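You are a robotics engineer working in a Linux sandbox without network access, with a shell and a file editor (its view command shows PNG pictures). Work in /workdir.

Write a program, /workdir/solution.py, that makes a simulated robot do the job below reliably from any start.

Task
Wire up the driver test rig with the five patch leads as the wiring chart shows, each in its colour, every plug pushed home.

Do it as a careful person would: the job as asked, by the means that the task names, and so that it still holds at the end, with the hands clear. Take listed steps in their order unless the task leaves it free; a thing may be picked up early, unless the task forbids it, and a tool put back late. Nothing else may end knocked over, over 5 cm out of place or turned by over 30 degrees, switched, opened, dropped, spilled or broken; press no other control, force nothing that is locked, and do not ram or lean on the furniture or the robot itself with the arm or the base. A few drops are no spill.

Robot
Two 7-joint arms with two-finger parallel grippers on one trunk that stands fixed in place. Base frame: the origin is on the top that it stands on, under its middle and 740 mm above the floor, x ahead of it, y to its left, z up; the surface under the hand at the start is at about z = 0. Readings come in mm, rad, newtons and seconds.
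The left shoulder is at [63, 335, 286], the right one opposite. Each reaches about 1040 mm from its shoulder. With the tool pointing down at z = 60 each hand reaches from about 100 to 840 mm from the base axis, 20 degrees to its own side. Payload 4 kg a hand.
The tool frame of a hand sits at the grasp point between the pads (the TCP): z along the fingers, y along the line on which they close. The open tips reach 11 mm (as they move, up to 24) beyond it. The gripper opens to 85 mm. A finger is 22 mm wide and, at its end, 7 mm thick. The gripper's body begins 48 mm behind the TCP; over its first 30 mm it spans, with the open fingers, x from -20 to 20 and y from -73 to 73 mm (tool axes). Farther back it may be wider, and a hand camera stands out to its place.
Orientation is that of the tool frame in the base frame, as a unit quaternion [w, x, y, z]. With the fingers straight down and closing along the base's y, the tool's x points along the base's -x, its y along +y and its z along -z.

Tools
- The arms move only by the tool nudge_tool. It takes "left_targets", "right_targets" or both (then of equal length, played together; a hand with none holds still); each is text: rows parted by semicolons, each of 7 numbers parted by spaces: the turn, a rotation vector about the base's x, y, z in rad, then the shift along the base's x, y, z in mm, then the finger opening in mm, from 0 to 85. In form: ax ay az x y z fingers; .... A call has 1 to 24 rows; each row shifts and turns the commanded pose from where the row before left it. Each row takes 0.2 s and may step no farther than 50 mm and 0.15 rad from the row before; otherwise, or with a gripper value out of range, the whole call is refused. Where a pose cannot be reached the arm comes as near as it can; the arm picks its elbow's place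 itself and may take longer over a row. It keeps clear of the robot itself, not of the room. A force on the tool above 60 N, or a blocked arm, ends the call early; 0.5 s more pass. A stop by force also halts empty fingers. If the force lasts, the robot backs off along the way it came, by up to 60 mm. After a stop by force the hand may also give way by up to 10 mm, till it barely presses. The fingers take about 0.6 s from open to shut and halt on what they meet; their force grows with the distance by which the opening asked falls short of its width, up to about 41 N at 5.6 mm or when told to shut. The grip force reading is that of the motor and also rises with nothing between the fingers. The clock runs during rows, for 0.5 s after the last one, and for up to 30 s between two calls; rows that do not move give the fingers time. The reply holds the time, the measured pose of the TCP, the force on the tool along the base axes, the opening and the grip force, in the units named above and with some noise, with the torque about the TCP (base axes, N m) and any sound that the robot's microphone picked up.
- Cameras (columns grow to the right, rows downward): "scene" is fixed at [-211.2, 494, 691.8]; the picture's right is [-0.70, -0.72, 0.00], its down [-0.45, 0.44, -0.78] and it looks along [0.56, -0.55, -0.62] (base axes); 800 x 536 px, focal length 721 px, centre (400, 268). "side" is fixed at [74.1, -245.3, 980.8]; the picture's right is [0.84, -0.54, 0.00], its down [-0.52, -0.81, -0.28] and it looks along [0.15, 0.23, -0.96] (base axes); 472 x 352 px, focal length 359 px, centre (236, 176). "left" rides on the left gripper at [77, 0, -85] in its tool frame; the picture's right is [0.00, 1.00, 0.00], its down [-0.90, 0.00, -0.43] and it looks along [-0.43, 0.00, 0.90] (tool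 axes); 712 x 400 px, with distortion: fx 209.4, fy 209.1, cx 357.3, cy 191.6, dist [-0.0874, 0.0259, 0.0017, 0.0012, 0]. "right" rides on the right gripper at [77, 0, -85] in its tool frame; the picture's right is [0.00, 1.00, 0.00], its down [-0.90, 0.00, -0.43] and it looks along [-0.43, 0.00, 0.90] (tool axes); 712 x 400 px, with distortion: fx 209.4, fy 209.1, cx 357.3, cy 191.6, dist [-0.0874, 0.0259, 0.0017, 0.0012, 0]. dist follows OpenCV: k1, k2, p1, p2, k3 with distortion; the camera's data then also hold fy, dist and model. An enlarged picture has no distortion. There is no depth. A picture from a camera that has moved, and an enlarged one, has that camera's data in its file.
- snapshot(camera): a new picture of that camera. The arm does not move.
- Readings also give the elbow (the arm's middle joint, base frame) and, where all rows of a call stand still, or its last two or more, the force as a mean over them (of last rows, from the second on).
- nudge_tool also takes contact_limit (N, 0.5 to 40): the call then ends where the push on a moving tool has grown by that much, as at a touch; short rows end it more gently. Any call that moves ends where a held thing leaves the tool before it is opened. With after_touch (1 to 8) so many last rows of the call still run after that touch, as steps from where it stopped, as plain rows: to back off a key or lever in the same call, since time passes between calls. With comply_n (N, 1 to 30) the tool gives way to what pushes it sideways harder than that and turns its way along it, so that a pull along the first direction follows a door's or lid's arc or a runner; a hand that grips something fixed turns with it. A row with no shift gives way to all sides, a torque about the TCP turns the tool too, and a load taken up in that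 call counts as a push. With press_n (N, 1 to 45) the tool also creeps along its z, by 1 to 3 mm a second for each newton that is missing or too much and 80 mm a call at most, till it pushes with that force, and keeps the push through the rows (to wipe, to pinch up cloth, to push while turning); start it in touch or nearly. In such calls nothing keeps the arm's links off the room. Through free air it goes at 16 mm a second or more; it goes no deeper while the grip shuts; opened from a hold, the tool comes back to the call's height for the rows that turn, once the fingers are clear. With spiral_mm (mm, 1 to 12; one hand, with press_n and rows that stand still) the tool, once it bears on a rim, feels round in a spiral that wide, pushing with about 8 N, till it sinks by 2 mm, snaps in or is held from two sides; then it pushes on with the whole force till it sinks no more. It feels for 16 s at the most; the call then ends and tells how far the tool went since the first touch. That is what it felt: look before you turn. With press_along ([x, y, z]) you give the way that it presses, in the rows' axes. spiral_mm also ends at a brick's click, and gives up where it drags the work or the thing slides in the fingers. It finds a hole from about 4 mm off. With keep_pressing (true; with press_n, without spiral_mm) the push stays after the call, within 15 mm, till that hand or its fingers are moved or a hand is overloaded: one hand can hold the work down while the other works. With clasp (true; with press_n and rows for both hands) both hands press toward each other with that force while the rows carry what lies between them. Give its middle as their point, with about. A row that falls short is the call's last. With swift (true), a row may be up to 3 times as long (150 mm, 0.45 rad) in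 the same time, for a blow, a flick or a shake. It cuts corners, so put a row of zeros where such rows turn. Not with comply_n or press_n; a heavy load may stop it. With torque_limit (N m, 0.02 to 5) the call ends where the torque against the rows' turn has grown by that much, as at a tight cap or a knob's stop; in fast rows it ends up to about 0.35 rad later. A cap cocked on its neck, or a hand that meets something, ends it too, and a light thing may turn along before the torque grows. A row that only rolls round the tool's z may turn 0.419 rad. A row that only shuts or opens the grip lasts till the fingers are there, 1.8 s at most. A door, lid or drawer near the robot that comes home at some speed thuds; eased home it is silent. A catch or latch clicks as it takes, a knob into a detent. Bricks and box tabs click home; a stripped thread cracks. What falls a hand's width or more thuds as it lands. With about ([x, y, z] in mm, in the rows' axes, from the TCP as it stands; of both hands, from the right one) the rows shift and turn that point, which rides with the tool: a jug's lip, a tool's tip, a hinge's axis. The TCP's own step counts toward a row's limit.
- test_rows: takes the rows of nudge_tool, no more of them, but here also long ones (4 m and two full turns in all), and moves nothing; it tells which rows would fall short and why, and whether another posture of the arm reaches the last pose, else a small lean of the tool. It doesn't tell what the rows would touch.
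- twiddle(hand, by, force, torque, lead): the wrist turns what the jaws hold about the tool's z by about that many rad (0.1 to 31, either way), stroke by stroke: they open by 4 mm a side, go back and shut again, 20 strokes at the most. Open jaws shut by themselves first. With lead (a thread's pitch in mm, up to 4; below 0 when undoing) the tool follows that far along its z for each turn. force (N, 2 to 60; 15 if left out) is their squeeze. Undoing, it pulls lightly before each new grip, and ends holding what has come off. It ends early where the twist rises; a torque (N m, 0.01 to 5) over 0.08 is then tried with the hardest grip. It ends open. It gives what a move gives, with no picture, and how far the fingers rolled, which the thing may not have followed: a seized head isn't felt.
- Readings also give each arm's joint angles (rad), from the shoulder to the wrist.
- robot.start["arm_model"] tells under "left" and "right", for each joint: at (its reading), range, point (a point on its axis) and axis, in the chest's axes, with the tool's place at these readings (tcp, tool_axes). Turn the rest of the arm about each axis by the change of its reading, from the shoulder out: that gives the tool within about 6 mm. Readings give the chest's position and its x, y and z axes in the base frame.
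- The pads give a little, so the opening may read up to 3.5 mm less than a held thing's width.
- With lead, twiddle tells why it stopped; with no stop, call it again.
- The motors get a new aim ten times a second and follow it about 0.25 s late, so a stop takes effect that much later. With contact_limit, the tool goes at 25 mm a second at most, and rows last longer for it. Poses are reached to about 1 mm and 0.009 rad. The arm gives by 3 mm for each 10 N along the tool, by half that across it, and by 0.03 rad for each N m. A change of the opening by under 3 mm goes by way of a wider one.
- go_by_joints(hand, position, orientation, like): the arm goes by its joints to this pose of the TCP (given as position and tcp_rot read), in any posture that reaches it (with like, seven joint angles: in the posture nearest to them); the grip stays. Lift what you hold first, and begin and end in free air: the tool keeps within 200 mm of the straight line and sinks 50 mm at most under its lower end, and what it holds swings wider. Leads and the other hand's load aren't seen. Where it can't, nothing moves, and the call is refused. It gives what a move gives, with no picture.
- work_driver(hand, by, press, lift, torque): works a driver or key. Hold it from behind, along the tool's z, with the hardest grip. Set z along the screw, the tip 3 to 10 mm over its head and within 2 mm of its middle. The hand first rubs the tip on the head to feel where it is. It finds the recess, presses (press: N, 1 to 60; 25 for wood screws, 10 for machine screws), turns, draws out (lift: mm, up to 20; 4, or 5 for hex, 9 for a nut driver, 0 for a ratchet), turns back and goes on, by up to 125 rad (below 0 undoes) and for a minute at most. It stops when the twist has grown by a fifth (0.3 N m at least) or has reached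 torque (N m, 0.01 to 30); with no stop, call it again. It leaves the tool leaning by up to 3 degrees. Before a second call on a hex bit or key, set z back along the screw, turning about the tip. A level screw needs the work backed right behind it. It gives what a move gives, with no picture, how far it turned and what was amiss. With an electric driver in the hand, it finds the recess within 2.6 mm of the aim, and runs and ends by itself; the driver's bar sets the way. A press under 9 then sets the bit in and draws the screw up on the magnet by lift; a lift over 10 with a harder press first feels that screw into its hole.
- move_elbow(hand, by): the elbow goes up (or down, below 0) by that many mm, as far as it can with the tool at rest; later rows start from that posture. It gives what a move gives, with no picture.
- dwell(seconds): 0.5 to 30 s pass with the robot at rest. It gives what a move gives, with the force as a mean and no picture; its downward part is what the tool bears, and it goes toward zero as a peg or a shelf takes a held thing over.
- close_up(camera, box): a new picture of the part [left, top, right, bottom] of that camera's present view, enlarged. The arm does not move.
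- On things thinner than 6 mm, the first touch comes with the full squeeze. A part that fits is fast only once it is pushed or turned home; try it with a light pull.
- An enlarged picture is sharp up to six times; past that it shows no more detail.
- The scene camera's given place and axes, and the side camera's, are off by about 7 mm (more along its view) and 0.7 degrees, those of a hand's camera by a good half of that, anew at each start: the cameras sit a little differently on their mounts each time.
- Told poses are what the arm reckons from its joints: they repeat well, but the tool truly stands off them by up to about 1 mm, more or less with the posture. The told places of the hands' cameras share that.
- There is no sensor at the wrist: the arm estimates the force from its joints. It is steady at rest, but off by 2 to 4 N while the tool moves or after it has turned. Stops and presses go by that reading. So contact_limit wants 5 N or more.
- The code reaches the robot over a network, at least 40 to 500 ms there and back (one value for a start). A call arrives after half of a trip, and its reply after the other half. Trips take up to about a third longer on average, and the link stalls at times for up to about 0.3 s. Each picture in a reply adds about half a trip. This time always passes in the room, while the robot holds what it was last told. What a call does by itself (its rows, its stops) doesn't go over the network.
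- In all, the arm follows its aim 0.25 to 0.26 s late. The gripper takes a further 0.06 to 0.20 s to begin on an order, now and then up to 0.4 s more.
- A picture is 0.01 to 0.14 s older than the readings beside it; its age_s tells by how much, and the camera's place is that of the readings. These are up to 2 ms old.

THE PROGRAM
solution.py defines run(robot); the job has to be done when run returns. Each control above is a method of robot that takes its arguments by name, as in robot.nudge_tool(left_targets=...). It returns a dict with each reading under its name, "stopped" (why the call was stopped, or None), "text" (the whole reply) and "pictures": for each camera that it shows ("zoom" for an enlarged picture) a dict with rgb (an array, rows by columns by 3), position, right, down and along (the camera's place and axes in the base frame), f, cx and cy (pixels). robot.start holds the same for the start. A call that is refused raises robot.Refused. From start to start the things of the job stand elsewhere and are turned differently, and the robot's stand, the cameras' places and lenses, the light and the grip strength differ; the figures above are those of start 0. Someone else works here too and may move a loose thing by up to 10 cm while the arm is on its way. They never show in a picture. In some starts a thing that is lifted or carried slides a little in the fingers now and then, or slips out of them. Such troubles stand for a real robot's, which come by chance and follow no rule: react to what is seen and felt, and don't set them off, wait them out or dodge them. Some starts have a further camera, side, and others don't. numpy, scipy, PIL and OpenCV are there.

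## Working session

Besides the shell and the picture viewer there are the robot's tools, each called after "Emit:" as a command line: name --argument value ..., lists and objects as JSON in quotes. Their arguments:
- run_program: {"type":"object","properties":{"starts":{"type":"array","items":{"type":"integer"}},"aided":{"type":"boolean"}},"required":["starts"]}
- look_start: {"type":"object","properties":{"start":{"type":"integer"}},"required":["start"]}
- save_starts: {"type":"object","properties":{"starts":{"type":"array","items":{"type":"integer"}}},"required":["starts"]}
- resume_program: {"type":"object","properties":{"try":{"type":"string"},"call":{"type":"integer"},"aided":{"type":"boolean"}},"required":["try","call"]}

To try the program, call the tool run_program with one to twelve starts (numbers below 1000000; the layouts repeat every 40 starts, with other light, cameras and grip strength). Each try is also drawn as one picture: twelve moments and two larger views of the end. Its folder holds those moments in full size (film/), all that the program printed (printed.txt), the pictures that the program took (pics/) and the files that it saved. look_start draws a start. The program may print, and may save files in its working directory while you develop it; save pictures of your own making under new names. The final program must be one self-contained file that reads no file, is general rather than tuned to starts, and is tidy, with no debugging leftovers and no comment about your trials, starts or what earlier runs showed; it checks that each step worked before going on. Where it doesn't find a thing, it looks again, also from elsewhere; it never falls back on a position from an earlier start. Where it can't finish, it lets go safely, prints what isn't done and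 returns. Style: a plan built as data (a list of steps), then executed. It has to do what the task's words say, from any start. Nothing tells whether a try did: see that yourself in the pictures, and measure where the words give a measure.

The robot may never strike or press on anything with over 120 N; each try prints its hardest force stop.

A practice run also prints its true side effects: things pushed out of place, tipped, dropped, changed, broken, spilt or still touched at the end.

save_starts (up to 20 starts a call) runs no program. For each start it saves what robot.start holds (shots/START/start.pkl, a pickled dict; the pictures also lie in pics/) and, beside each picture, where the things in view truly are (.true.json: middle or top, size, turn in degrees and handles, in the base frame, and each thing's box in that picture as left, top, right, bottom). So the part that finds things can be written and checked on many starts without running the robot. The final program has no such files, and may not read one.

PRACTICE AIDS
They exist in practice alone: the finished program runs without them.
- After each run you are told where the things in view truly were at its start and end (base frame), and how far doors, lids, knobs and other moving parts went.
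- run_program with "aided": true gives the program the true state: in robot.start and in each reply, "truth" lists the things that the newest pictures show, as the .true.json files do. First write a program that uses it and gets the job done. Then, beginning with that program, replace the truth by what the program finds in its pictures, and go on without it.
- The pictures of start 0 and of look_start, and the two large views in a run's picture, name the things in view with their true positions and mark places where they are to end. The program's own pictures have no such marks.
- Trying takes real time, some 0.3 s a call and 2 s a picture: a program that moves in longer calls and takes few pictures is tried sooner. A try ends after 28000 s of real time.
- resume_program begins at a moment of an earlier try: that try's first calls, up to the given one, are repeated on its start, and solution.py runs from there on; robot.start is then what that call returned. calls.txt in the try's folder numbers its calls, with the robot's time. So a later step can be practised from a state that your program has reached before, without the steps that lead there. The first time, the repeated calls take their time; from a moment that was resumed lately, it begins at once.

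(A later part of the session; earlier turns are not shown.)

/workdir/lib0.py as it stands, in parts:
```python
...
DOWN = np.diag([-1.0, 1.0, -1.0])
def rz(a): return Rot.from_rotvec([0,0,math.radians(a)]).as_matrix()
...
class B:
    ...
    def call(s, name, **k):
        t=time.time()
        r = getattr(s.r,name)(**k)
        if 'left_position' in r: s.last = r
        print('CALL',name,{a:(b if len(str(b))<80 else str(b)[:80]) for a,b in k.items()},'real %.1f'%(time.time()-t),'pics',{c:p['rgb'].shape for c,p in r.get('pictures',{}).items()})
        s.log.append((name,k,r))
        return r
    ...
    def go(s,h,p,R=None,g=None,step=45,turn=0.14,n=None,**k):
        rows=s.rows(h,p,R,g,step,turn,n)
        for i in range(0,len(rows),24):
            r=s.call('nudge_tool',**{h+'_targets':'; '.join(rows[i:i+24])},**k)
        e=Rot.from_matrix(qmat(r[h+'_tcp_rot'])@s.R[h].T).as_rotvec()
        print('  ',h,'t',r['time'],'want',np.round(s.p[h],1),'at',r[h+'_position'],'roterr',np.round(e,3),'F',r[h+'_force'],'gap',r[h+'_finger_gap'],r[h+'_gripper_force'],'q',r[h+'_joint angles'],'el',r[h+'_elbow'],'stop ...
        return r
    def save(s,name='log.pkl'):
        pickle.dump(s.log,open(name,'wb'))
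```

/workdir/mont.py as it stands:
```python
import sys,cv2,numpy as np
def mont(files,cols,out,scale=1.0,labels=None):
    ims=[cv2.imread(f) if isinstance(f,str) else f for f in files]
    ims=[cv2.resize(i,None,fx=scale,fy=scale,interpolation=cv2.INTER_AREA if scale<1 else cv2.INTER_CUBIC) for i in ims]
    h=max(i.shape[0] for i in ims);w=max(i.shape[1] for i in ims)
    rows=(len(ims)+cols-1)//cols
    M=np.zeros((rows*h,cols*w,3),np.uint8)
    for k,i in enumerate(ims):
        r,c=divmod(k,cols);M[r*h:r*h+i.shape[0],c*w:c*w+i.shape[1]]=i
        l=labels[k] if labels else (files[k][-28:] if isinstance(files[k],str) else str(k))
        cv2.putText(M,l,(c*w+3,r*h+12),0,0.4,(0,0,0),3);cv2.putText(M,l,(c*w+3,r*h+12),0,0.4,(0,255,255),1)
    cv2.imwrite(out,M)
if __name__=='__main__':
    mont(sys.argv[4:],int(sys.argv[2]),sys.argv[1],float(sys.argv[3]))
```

```bash
cd /workdir; ls -R runs/003_start0; cat runs/003_start0/printed.txt | cut -c1-400; cat runs/003_start0/calls.txt | cut -c1-200
```

```text
runs/003_start0:
calls.txt
film
film.png
log.pkl
pics
printed.txt
solution.py

runs/003_start0/film:
00_0s.png
01_0s.png
02_5s.png
03_5s.png
04_10s.png
05_10s.png
06_18s.png
07_18s.png
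08_25s.png
09_25s.png
10_25s.png
11_25s.png

runs/003_start0/pics:
000_left.json
000_left.png
000_right.json
000_right.png
000_scene.json
000_scene.png
000_side.json
000_side.png
003_left.json
003_left.png
005_zoom.json
005_zoom.png
006_zoom.json
006_zoom.png
007_zoom.json
007_zoom.png
008_zoom.json
008_zoom.png
010_zoom.json
010_zoom.png
012_zoom.json
012_zoom.png
013_zoom.json
013_zoom.png
015_zoom.json
015_zoom.png
018_zoom.json
018_zoom.png
020_zoom.json
020_zoom.png
021_zoom.json
021_zoom.png
/workdir/runs/003_start0
CALL nudge_tool {'left_targets': '0.00000 0.00000 0.00000 -9.300 4.625 -32.650 85.0; 0.00000 0.00000 0.00000 -9.30'} real 1.2 pics {}
   left t 1.6 want [330. 100. 250.] at [329.9, 100.1, 250.0] roterr [0. 0. 0.] F [-0.5, 0.1, -0.4] gap 85.1 0.2 q [0.538, 0.183, -0.194, 1.854, 0.04, 1.108, 2.395] el [128.0, 296.1, 700.1] stopped None
time: 1.6
left_position: [329.9, 100.1, 250.0]
left_tcp_rot: [0.0, 0.0, 1.0, 0.0]
left_force: [-0.5, 0.1, -0.4]
left_torque: [-0.12, -0.12, 0.17]
left_finger_gap: 85.1
left_gripper_force: 0.2
left_joint angles: [0.538, 0.183, -0.194, 1.854, 0.04, 1.108, 2.395]
left_elbow: [128.0, 296.1, 700.1]
right_position: [466.9, -277.9, 279.6]
right_tcp_rot: [0.001, -0.001, 1.0, 0.0]
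right_force: [0.4, -0.2, 0.9]
right_torque: [0.02, 0.09, -0.02]
right_finger_gap: 85.1
right_gripper_force: 0.0
right_joint angles: [-0.698, 0.667, -1.431, 1.604, 0.665, 1.457, 2.361]
right_elbow: [247.9, -501.9, 621.0]
left joints allow a turn about the tool's z of: [0.698, -5.585]
chest position: [-0.0, -0.2, 285.9]
chest axes: [[1.0, 0.0, 0.0], [0.0, 1.0, 0.0], [0.0, 0.0, 1.0]]
dict_keys(['stopped', 'text', 'time', 'left_position', 'left_tcp_rot', 'left_force', 'left_torque', 'left_finger_gap', 'left_gripper_force', 'left_joint angles', 'left_elbow', 'right_position', 'right_tcp_rot', 'right_force', 'right_torque', 'right_finger_gap', 'right_gripper_force', 'right_joint angles', 'right_elbow', "left joints allow a turn about the tool's z of", 'chest position', 'chest axe
CALL nudge_tool {'left_targets': '0.00000 -0.12217 0.00000 2.000 0.000 -24.000 85.0; 0.00000 -0.12217 0.00000 2.00'} real 2.4 pics {}
   left t 4.6 want [340. 100. 130.] at [340.0, 100.5, 130.3] roterr [ 0.002 -0.     0.001] F [-0.8, 2.8, 0.6] gap 85.1 0.0 q [1.241, 0.356, 0.115, 2.445, 1.459, 0.513, 0.632] el [113.0, 192.0, 680.1] stopped None
CALL snapshot {'camera': 'left'} real 2.0 pics {'left': (400, 712, 3)}
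taken dict_keys(['stopped', 'text', 'taken', 'truth', 'pictures'])
CALL close_up {'camera': 'left', 'box': [0, 0, 712, 400]} real 1.5 pics {'zoom': (398, 712, 3)}
0.93 times; it has an f, cx and cy of its own {'position': array([228.5,  99.4, 155.3]), 'right': array([-0.0028,  1.    , -0.0011]), 'down': array([0.4921, 0.0024, 0.8705]), 'along': array([ 0.8705,  0.002 , -0.4921]), 'f': 194.9, 'cx': 358.3, 'cy': 190.9, 'age_s': 0.047}
CALL close_up {'camera': 'left', 'box': [100, 60, 340, 240]} real 1.2 pics {'zoom': (398, 712, 3)}
2.04 times; it has an f, cx and cy of its own {'position': array([228.5,  99.5, 155.3]), 'right': array([-0.0029,  1.    , -0.001 ]), 'down': array([0.4921, 0.0023, 0.8705]), 'along': array([ 0.8705,  0.002 , -0.4921]), 'f': 428.0, 'cx': 659.1, 'cy': 291.8, 'age_s': 0.027}
CALL close_up {'camera': 'left', 'box': [300, 60, 540, 240]} real 1.2 pics {'zoom': (398, 712, 3)}
2.06 times; it has an f, cx and cy of its own {'position': array([228.5,  99.5, 155.3]), 'right': array([-2.9e-03,  1.0e+00, -9.0e-04]), 'down': array([0.4921, 0.0023, 0.8705]), 'along': array([ 0.8705,  0.0021, -0.4921]), 'f': 430.8, 'cx': 215.6, 'cy': 292.7, 'age_s': 0.041}
CALL close_up {'camera': 'left', 'box': [300, 120, 420, 200]} real 0.9 pics {'zoom': (398, 712, 3)}
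4.87 times; it has an f, cx and cy of its own {'position': array([228.5,  99.5, 155.3]), 'right': array([-2.8e-03,  1.0e+00, -9.0e-04]), 'down': array([0.4921, 0.0023, 0.8705]), 'along': array([ 0.8705,  0.002 , -0.4921]), 'f': 1020.0, 'cx': 342.9, 'cy': 356.5, 'age_s': 0.045}
CALL nudge_tool {'left_targets': '0.00000 0.00000 0.00000 0.000 -45.000 0.000 85.0; 0.00000 0.00000 0.00000 0.000 '} real 1.3 pics {}
   left t 9.8 want [340. -80. 130.] at [339.8, -80.1, 129.8] roterr [ 0.005 -0.     0.004] F [-0.6, 2.4, 1.5] gap 85.1 0.0 q [1.281, 0.597, -0.061, 1.901, 1.0, 0.771, 1.021] el [131.9, 104.9, 634.0] stopped None
CALL close_up {'camera': 'left', 'box': [100, 60, 340, 240]} real 0.9 pics {'zoom': (398, 712, 3)}
CALL close_up {'camera': 'left', 'box': [300, 60, 540, 240]} real 1.1 pics {'zoom': (398, 712, 3)}
CALL close_up {'camera': 'left', 'box': [200, 200, 500, 400]} real 1.0 pics {'zoom': (398, 712, 3)}
CALL nudge_tool {'left_targets': '0.00000 -0.10908 0.00000 -10.000 20.000 17.500 85.0; 0.00000 -0.10908 0.00000 -1'} real 1.3 pics {}
   left t 13.6 want [300.   0. 200.] at [300.0, -0.6, 200.5] roterr [-0.003  0.004 -0.006] F [-1.2, 2.7, 1.0] gap 85.1 0.1 q [1.702, 0.531, 0.07, 2.231, 1.283, 1.077, 0.435] el [36.8, 117.9, 649.1] stopped None
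CALL close_up {'camera': 'left', 'box': [180, 80, 540, 300]} real 0.9 pics {'zoom': (398, 712, 3)}
CALL nudge_tool {'left_targets': '-0.06015 0.05708 0.10419 -5.929 1.500 -7.143 85.0; -0.06015 0.05708 0.10419 -5.9'} real 3.8 pics {}
   left t 18.0 want [217.  21. 100.] at [217.8, 21.3, 101.0] roterr [-0.001 -0.004  0.004] F [1.4, -0.6, -2.1] gap 85.1 0.1 q [1.054, 0.417, -0.054, 2.131, 0.042, 0.592, 0.377] el [149.0, 185.1, 671.0] stopped None
CALL close_up {'camera': 'left', 'box': [256, 100, 456, 250]} real 1.3 pics {'zoom': (398, 712, 3)}
CALL nudge_tool {'left_targets': '0.00000 0.00000 0.00000 0.000 -2.500 -30.000 30.0; 0.00000 0.00000 0.00000 0.000'} real 2.0 pics {}
   left t 20.7 want [217.  16.  40.] at [217.4, 15.9, 41.0] roterr [0.003 0.    0.001] F [0.4, 0.0, -2.7] gap 29.7 0.1 q [1.072, 0.574, -0.044, 2.162, 0.061, 0.407, 0.354] el [173.9, 132.0, 639.0] stopped None
CALL close_up {'camera': 'left', 'box': [256, 150, 456, 300]} real 0.9 pics {'zoom': (398, 712, 3)}
CALL close_up {'camera': 'scene', 'box': [330, 230, 530, 400]} real 1.1 pics {'zoom': (536, 800, 3)}
CALL test_rows {'right_targets': '0 0 1.57 -100 50 -200 85'} real 0.5 pics {}
every row is in reach
CALL test_rows {'right_targets': '0 0 -4.7 -100 50 -200 85'} real 0.4 pics {}
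every row is in reach
CALL nudge_tool {'left_targets': '0.00000 0.00000 0.00000 0.000 0.000 -33.000 30.0', 'contact_limit': 6} real 1.3 pics {}
   left t 25.0 want [217.  16.   7.] at [217.7, 15.7, 23.8] roterr [0.003 0.    0.001] F [-0.8, -0.4, 1.0] gap 29.7 0.0 q [1.075, 0.621, -0.038, 2.169, 0.066, 0.354, 0.347] el [181.1, 116.9, 628.1] stopped stopped in row 1 (left hand): the force on the tool changed by as much as was asked; the commanded pose now lies on the row's line, as far along as the tool got
time: 25.0
left_position: [217.7, 15.7, 23.8]
left_tcp_rot: [-0.001, 0.726, -0.688, -0.001]
left_force: [-0.8, -0.4, 1.0]
left_torque: [0.05, -0.23, 0.0]
left_finger_gap: 29.7
left_gripper_force: 0.0
left_joint angles: [1.075, 0.621, -0.038, 2.169, 0.066, 0.354, 0.347]
left_elbow: [181.1, 116.9, 628.1]
right_position: [466.9, -277.9, 279.6]
right_tcp_rot: [0.001, -0.001, 1.0, 0.0]
right_force: [-0.5, 0.9, 0.3]
right_torque: [-0.13, 0.02, -0.01]
right_finger_gap: 85.1
right_gripper_force: 0.1
right_joint angles: [-0.698, 0.665, -1.429, 1.604, 0.665, 1.457, 2.361]
right_elbow: [248.1, -502.0, 621.0]
left joints allow a turn about the tool's z of: [3.84, -4.538]
chest position: [-0.0, -0.2, 285.9]
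chest axes: [[1.0, 0.0, 0.0], [0.0, 1.0, 0.0], [0.0, 0.0, 1.0]]
stopped in row 1 (left hand): the force on the tool changed by as much as was asked; the commanded pose now lies on the row's line, as far along as the tool got
1 1.6 s nudge_tool
2 4.6 s nudge_tool
3 5.0 s snapshot
4 5.7 s close_up
5 6.3 s close_up
6 7.0 s close_up
7 7.6 s close_up
8 9.8 s nudge_tool
9 10.2 s close_up
10 10.9 s close_up
11 11.5 s close_up
12 13.6 s nudge_tool
13 14.0 s close_up
14 18.0 s nudge_tool
15 18.5 s close_up
16 20.7 s nudge_tool
17 21.1 s close_up
18 21.8 s close_up
19 22.6 s test_rows
20 23.0 s test_rows
21 25.0 s nudge_tool
```

```bash
cd /workdir; python3 mont.py tmp/a.png 3 0.95 runs/003_start0/pics/0{03_left,05_zoom,06_zoom,07_zoom,08_zoom,10_zoom,12_zoom,13_zoom,15_zoom,18_zoom,20_zoom,21_zoom}.png
```

```text
(no output)
```

View /workdir/tmp/a.png

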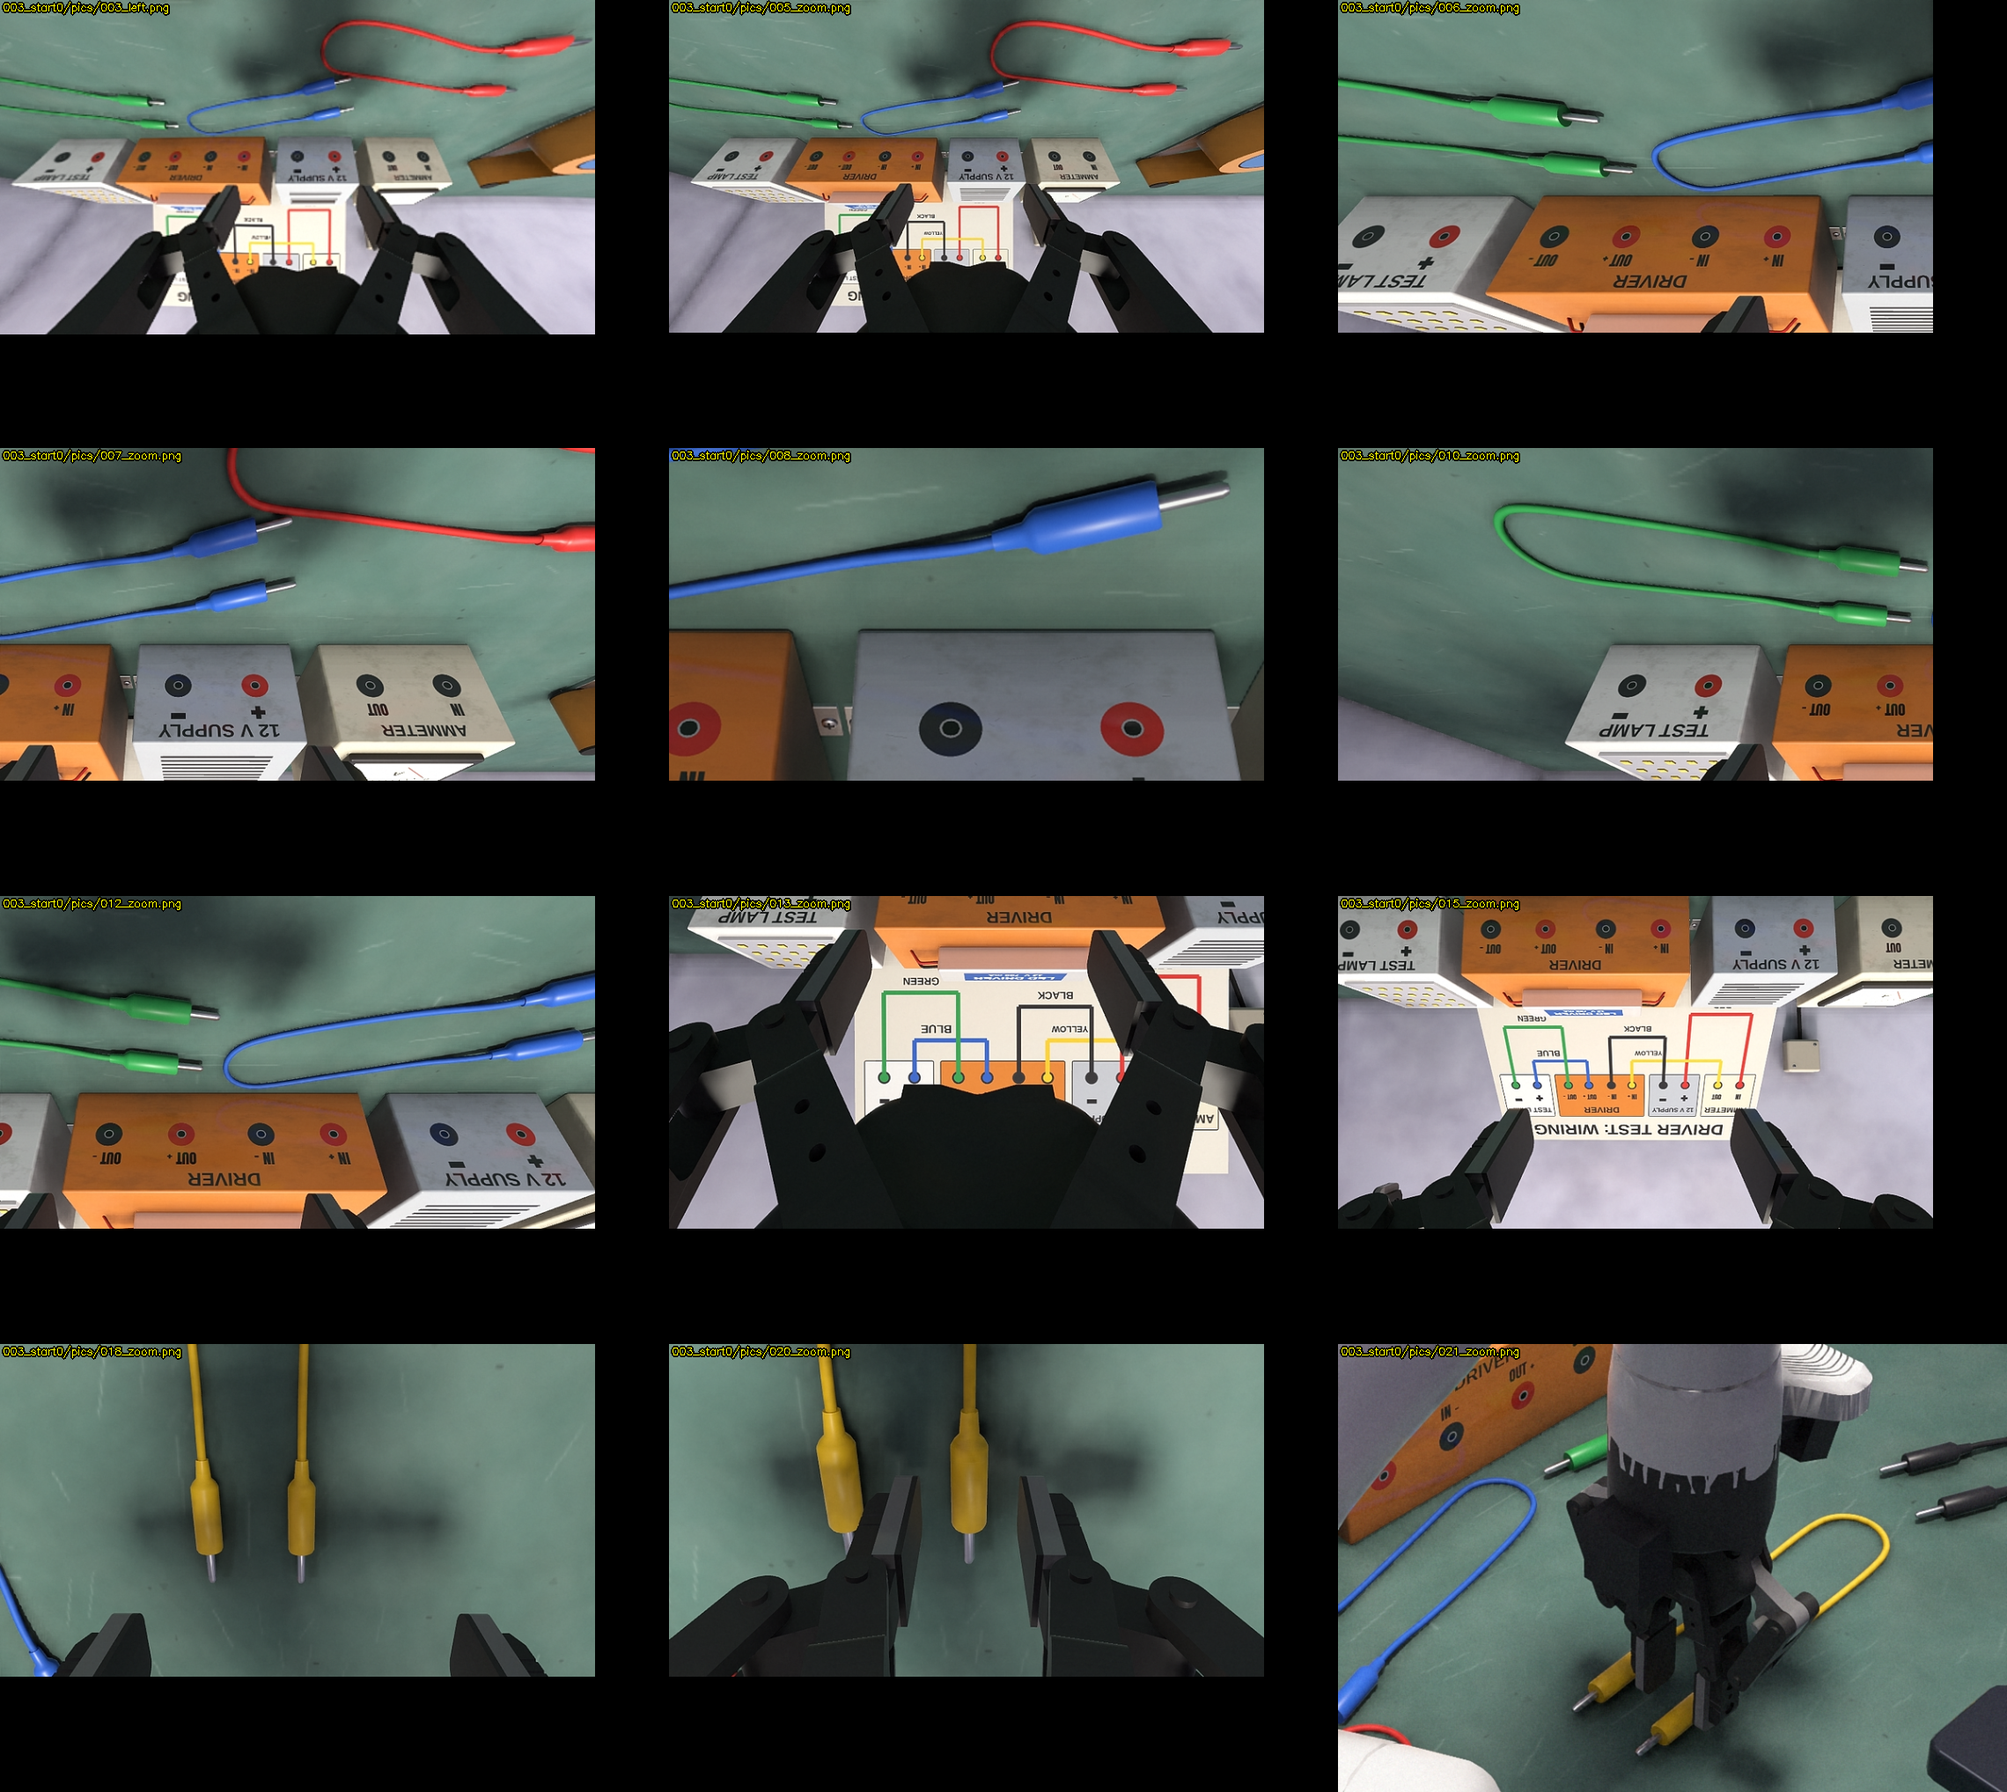

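View /workdir/runs/003_start0/film.png

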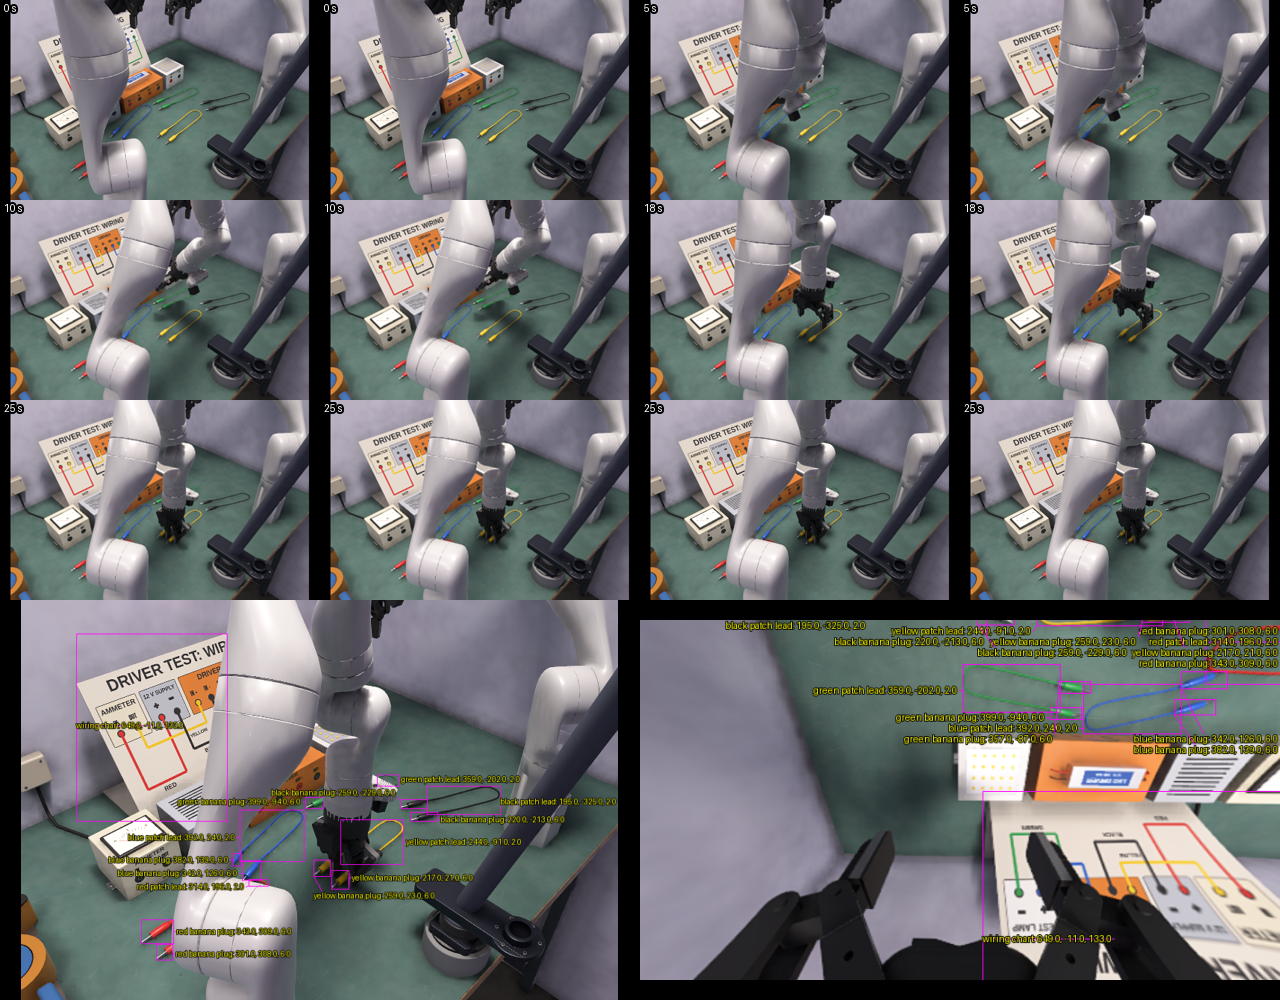

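```bash
cd /workdir; cat > dv.py <<'E'
import pickle,numpy as np,cv2,json,glob
def ray(p,u,v):
    if 'dist' in p:
        K=np.array([[p['f'],0,p['cx']],[0,p['fy'],p['cy']],[0,0,1]])
        x,y=cv2.undistortPoints(np.array([[[u,v]]],float),K,np.array(p['dist']))[0,0]
    else: x,y=(u-p['cx'])/p['f'],(v-p['cy'])/p['f']
    d=np.array(p['along'])+x*np.array(p['right'])+y*np.array(p['down']);return d/np.linalg.norm(d)
def onplane(p,u,v,ax,val):
    d=ray(p,u,v);o=np.array(p['position']);return o+d*(val-o[ax])/d[ax]
def rect(p,origin,ex,ey,w,h):
    j,i=np.meshgrid(np.arange(w),np.arange(h))
    P=np.array(origin)+j[...,None]*np.array(ex)+i[...,None]*np.array(ey)-np.array(p['position'])
    z=P@np.array(p['along']);x=P@np.array(p['right'])/z;y=P@np.array(p['down'])/z
    if 'dist' in p:
        k1,k2,p1,p2,_=p['dist'];r2=x*x+y*y;k=1+k1*r2+k2*r2*r2
        x,y=x*k+2*p1*x*y+p2*(r2+2*x*x),y*k+p1*(r2+2*y*y)+2*p2*x*y
    u=x*p['f']+p['cx'];v=y*p.get('fy',p['f'])+p['cy'];u[z<=0]=-1
    return cv2.remap(np.ascontiguousarray(p['rgb'][...,::-1]),u.astype('f'),v.astype('f'),cv2.INTER_LINEAR)
def load(f):
    p=json.load(open(f.replace('.png','.json')));p['rgb']=cv2.imread(f)[...,::-1].copy()
    for k in('position','right','down','along'):p[k]=np.array(p[k])
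    return p
E
python3 -c "
from dv import *
L=pickle.load(open('runs/003_start0/log.pkl','rb'))
pics=[(i+1,list(r['pictures'].values())[0]) for i,(n,k,r) in enumerate(L) if r.get('pictures')]
P=dict(pics)
print(list(P))
out=[]
for i in (4,5,6,9,10,13):
    out.append(rect(P[i],[458,300,100],[0,-1/3,0],[0,0,-1/3],1800,330))
cv2.imwrite('tmp/a.png',np.vstack(out))
a=rect(P[15],[280,60,6],[0,-.125,0],[-.125,0,0],800,700);b=rect(P[17],[280,60,6],[0,-.125,0],[-.125,0,0],800,700)
cv2.imwrite('tmp/b.png',np.hstack([a,b]))
print(L[16][2]['truth'])
"
```

```text
[3, 4, 5, 6, 7, 9, 10, 11, 13, 15, 17, 18]
[{'name': 'red patch lead', 'centre': [314.0, 196.0, 2.0], 'corners': [[289.0, 131.0, 2.0], [319.0, 126.0, 2.0], [344.0, 280.0, 6.0], [302.0, 279.0, 6.0]], 'top_z': 6.0}, {'name': 'red banana plug', 'centre': [301.0, 308.0, 6.0], 'size': [12.0, 12.0, 59.0], 'yaw': 2.0, 'tilt': 90, 'foot_top_z': [-2.0, 13.0]}, {'name': 'red banana plug', 'centre': [343.0, 309.0, 6.0], 'size': [12.0, 12.0, 59.0], 'yaw': 2.0, 'tilt': 90, 'foot_top_z': [-2.0, 13.0]}, {'name': 'yellow patch lead', 'centre': [244.0, -91.0, 2.0], 'corners': [[219.0, -8.0, 6.0], [232.0, -160.0, 2.0], [263.0, -159.0, 2.0], [261.0, -6.0, 6.0]], 'top_z': 6.0}, {'name': 'yellow banana plug', 'centre': [217.0, 21.0, 6.0], 'size': [12.0, 12.0, 59.0], 'yaw': 3.0, 'tilt': 90, 'foot_top_z': [-2.0, 13.0]}, {'name': 'yellow banana plug', 'centre': [259.0, 23.0, 6.0], 'size': [12.0, 12.0, 59.0], 'yaw': 3.0, 'tilt': 90, 'foot_top_z': [-2.0, 13.0]}, {'name': 'black patch lead', 'centre': [195.0, -325.0, 2.0], 'corners': [[154.0, -382.0, 2.0], [183.0, -394.0, 2.0], [248.0, -255.0, 6.0], [209.0, -239.0, 6.0]], 'top_z': 6.0}, {'name': 'black banana plug', 'centre': [220.0, -213.0, 6.0], 'size': [12.0, 12.0, 59.0], 'yaw': -23.0, 'tilt':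 90, 'foot_top_z': [-2.0, 13.0]}, {'name': 'black banana plug', 'centre': [259.0, -229.0, 6.0], 'size': [12.0, 12.0, 59.0], 'yaw': -23.0, 'tilt': 90, 'foot_top_z': [-2.0, 13.0]}, {'name': 'blue patch lead', 'centre': [392.0, 24.0, 2.0], 'corners': [[351.0, 98.0, 6.0], [395.0, -48.0, 2.0], [424.0, -38.0, 2.0], [391.0, 112.0, 6.0]], 'top_z': 6.0}, {'name': 'blue banana plug', 'centre': [342.0, 126.0, 6.0], 'size': [12.0, 12.0, 59.0], 'yaw': 18.0, 'tilt': 90, 'foot_top_z': [-2.0, 13.0]}, {'name': 'blue banana plug', 'centre': [382.0, 139.0, 6.0], 'size': [12.0, 12.0, 59.0], 'yaw': 18.0, 'tilt': 90, 'foot_top_z': [-2.0, 13.0]}, {'name': 'green patch lead', 'centre': [359.0, -202.0, 2.0], 'corners': [[333.0, -267.0, 2.0], [363.0, -272.0, 2.0], [394.0, -122.0, 6.0], [352.0, -115.0, 6.0]], 'top_z': 6.0}, {'name': 'green banana plug', 'centre': [357.0, -87.0, 6.0], 'size': [12.0, 12.0, 59.0], 'yaw': -9.0, 'tilt': 90, 'foot_top_z': [-2.0, 13.0]}, {'name': 'green banana plug', 'centre': [399.0, -94.0, 6.0], 'size': [12.0, 12.0, 59.0], 'yaw': -9.0, 'tilt': 90, 'foot_top_z': [-2.0, 13.0]}, {'name': 'wiring chart', 'centre': [649.0, -11.0, 133.0], 'size': [420.0, 193.0, 265.0], 'yaw': -90.0, 'tilt': 0, 'foot_top_z': [0.0, 265.0]}]
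```

View /workdir/tmp/a.png

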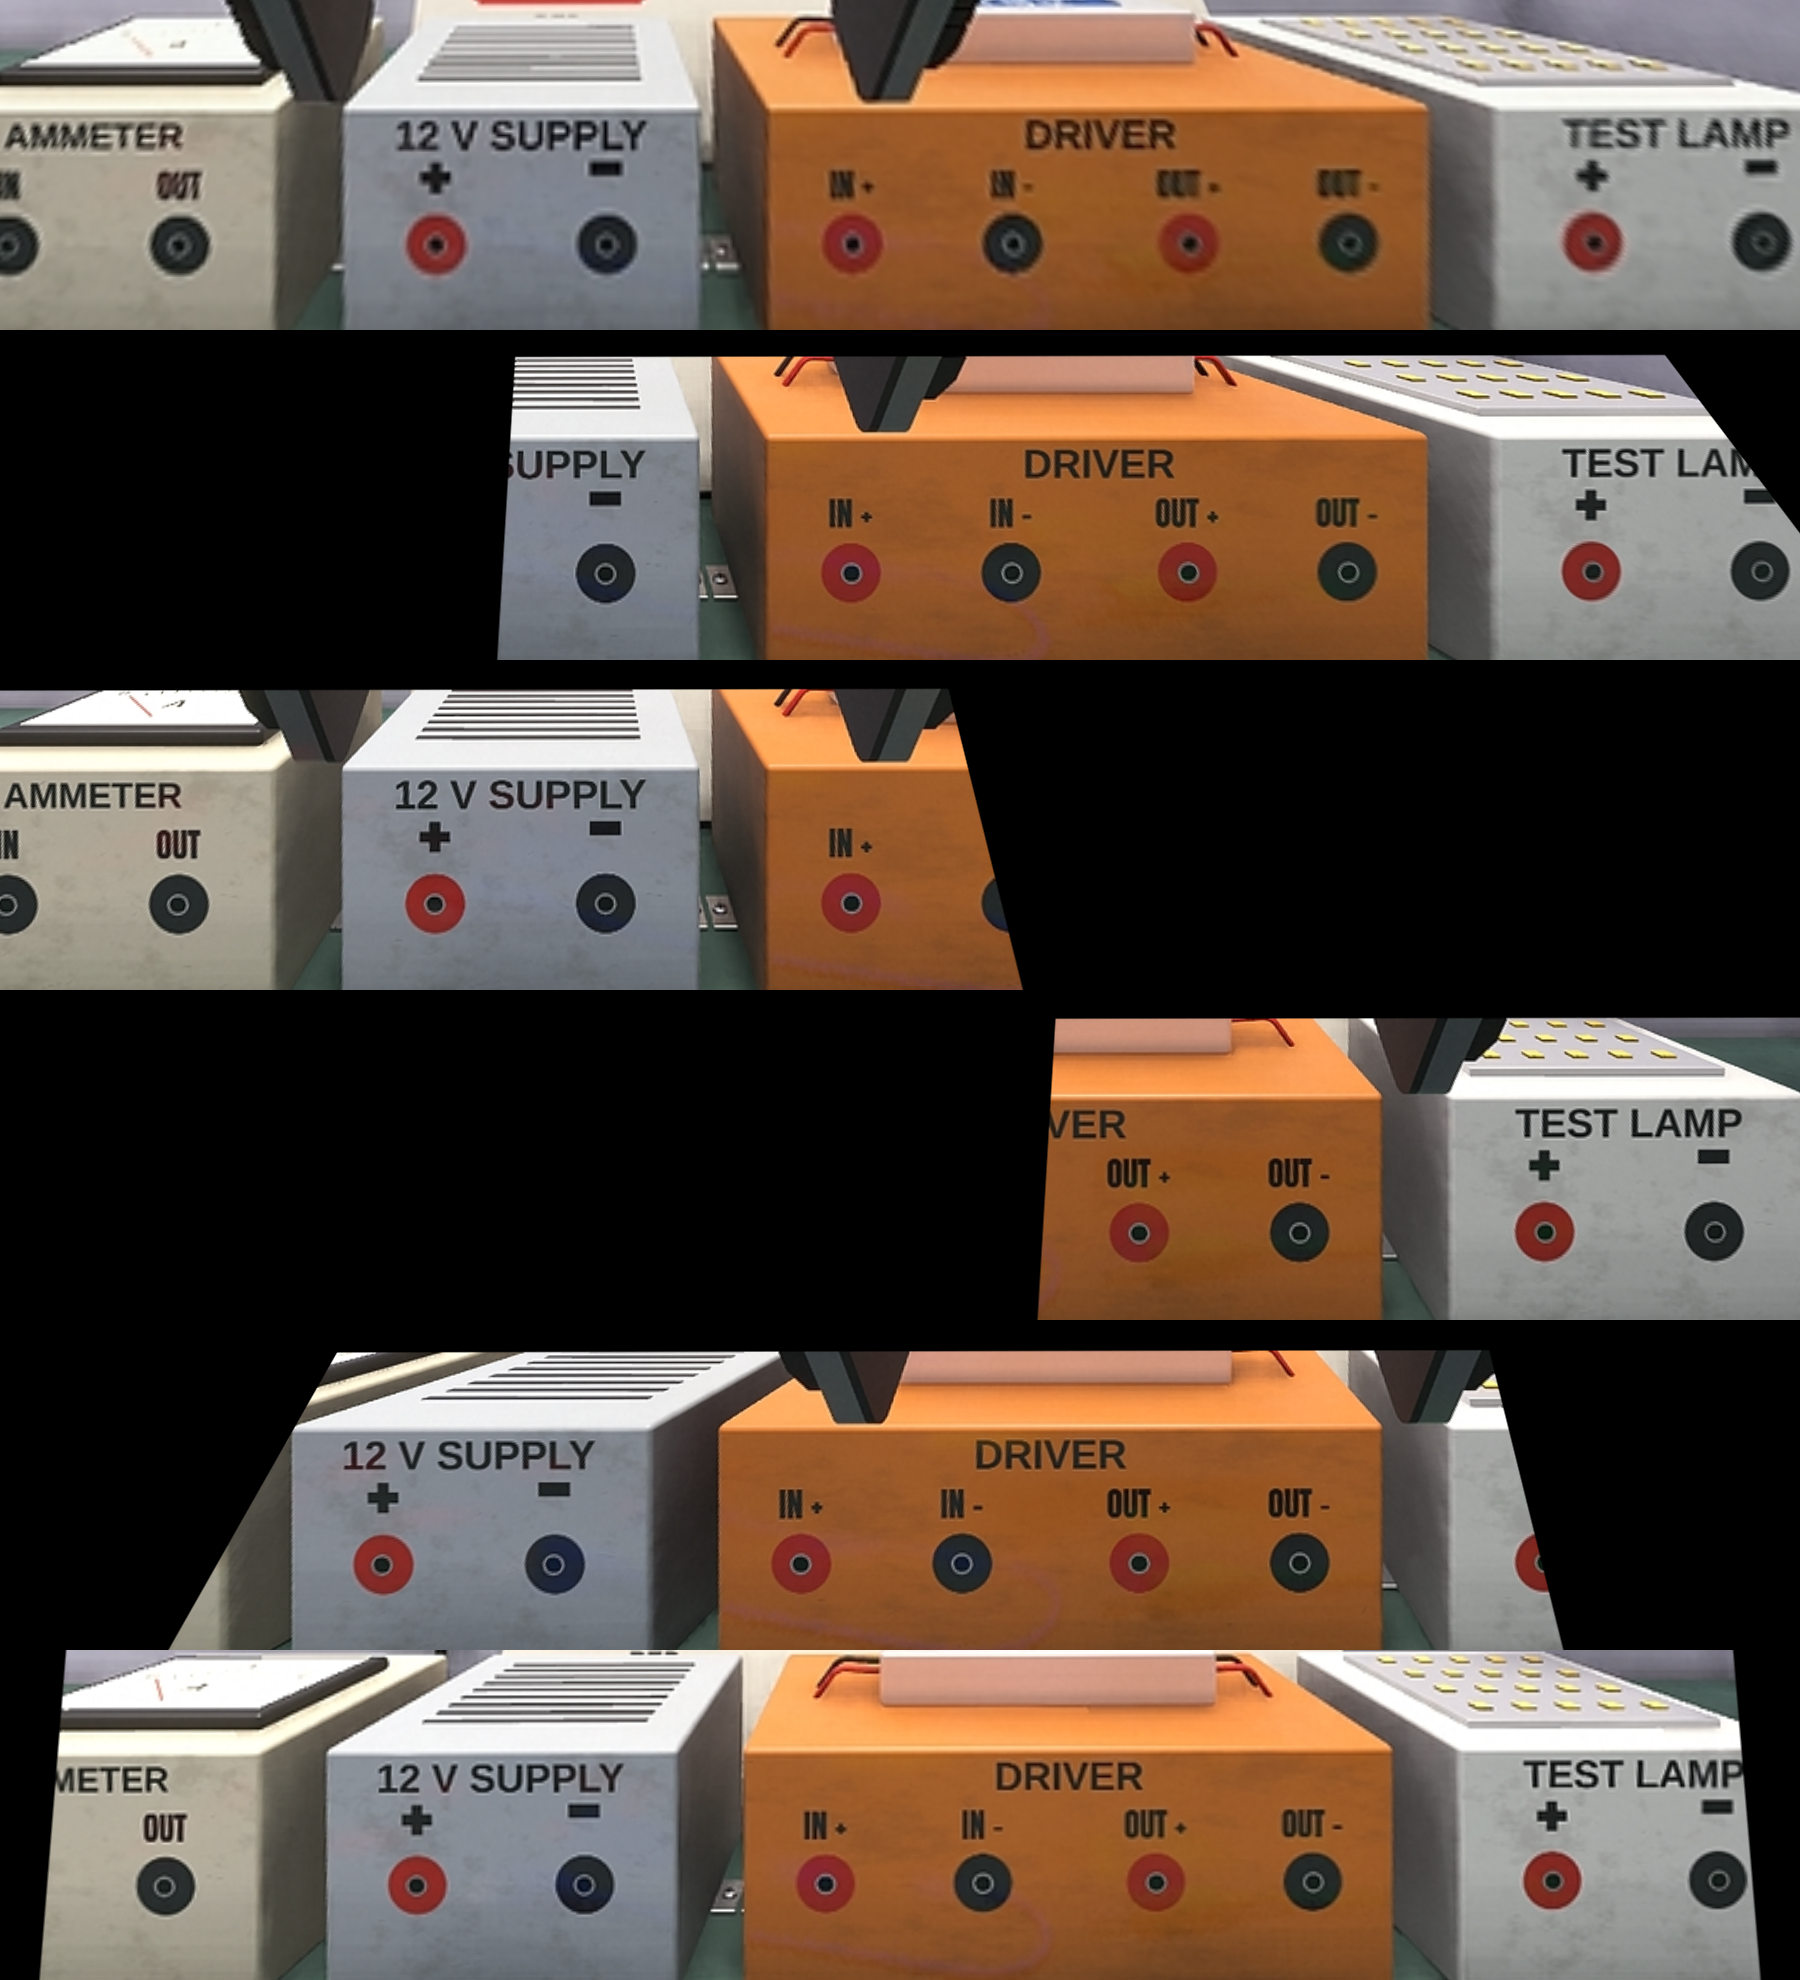

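View /workdir/tmp/b.png

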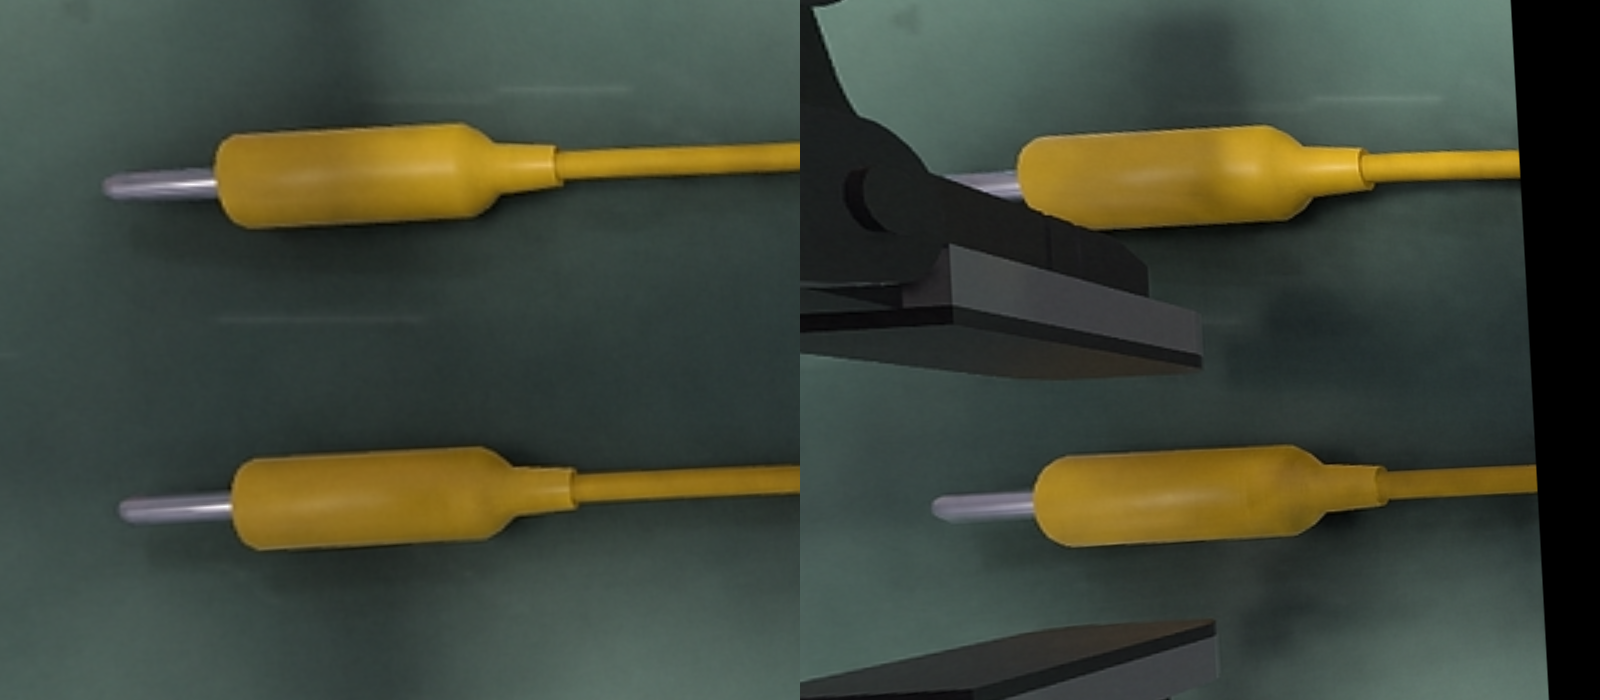

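```bash
cd /workdir; cat > e2.py <<'E'
def proj(pic_pose,P):
    p,R=pic_pose
    c=p+R@np.array([77,0,-85.]); d=R.T@(np.array(P)-c)
    z=d@np.array([-.431,0,.902]); return 357.3+209.4*d[1]/z,191.6+209.1*(d@np.array([-.902,0,-.431]))/z
def tr(r,col):
    print([(t['name'],t['centre'],t.get('yaw'),t.get('tilt'),t.get('corners')) for t in r.get('truth',[]) if col in t['name']])
def run(robot):
    b=B(robot);h='left'
    b.go(h,[217.4,13,100],rz(93)@DOWN,30)
    b.go(h,[217.4,13,25.3],step=25)
    b.go(h,b.p[h],g=0)
    b.call('close_up',camera=h,box=[300,200,414,290])
    b.go(h,b.p[h]+[0,0,60],step=20)
    b.call('close_up',camera=h,box=[300,200,414,290])
    b.call('snapshot',camera=h)
    tr(b.call('snapshot',camera='side'),'yellow')
    b.go(h,[300,200,90],DOWN,step=25)
    tr(b.call('snapshot',camera='side'),'yellow')
    b.go(h,[385,227.7,50.3],DOWN,step=25)
    b.call('close_up',camera=h,box=[300,200,414,290])
    b.call('close_up',camera=h,box=[310,235,404,288])
    b.call('snapshot',camera=h)
    b.go(h,[396,227.7,50.3],DOWN,step=25)
    b.call('close_up',camera=h,box=[310,235,404,288])
    b.call('close_up',camera='scene',box=[130,320,260,410])
    for k in range(12):
        r=b.go(h,b.p[h]+[2,0,0])
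        if k in (3,7,11):
            b.call('close_up',camera=h,box=[310,235,404,288]); tr(b.call('close_up',camera='scene',box=[130,320,260,410]),'yellow')
        if r['left_force'][0]<-30: break
    for k in range(5):
        r=b.go(h,b.p[h]+[-1.5,0,0])
    b.call('close_up',camera=h,box=[310,235,404,288])
    r=b.go(h,b.p[h]+[10,0,0],contact_limit=25)
    b.go(h,b.p[h],g=25)
    b.go(h,b.p[h]+[-10,0,80])
    b.call('snapshot',camera=h)
    b.call('close_up',camera=h,box=[300,180,414,270])
    tr(b.call('snapshot',camera='side'),'yellow')
    b.go(h,[350,150,250],g=85)
    b.call('snapshot',camera=h)
    b.save()
E
cat lib0.py e2.py > solution.py
```

```text
(no output)
```

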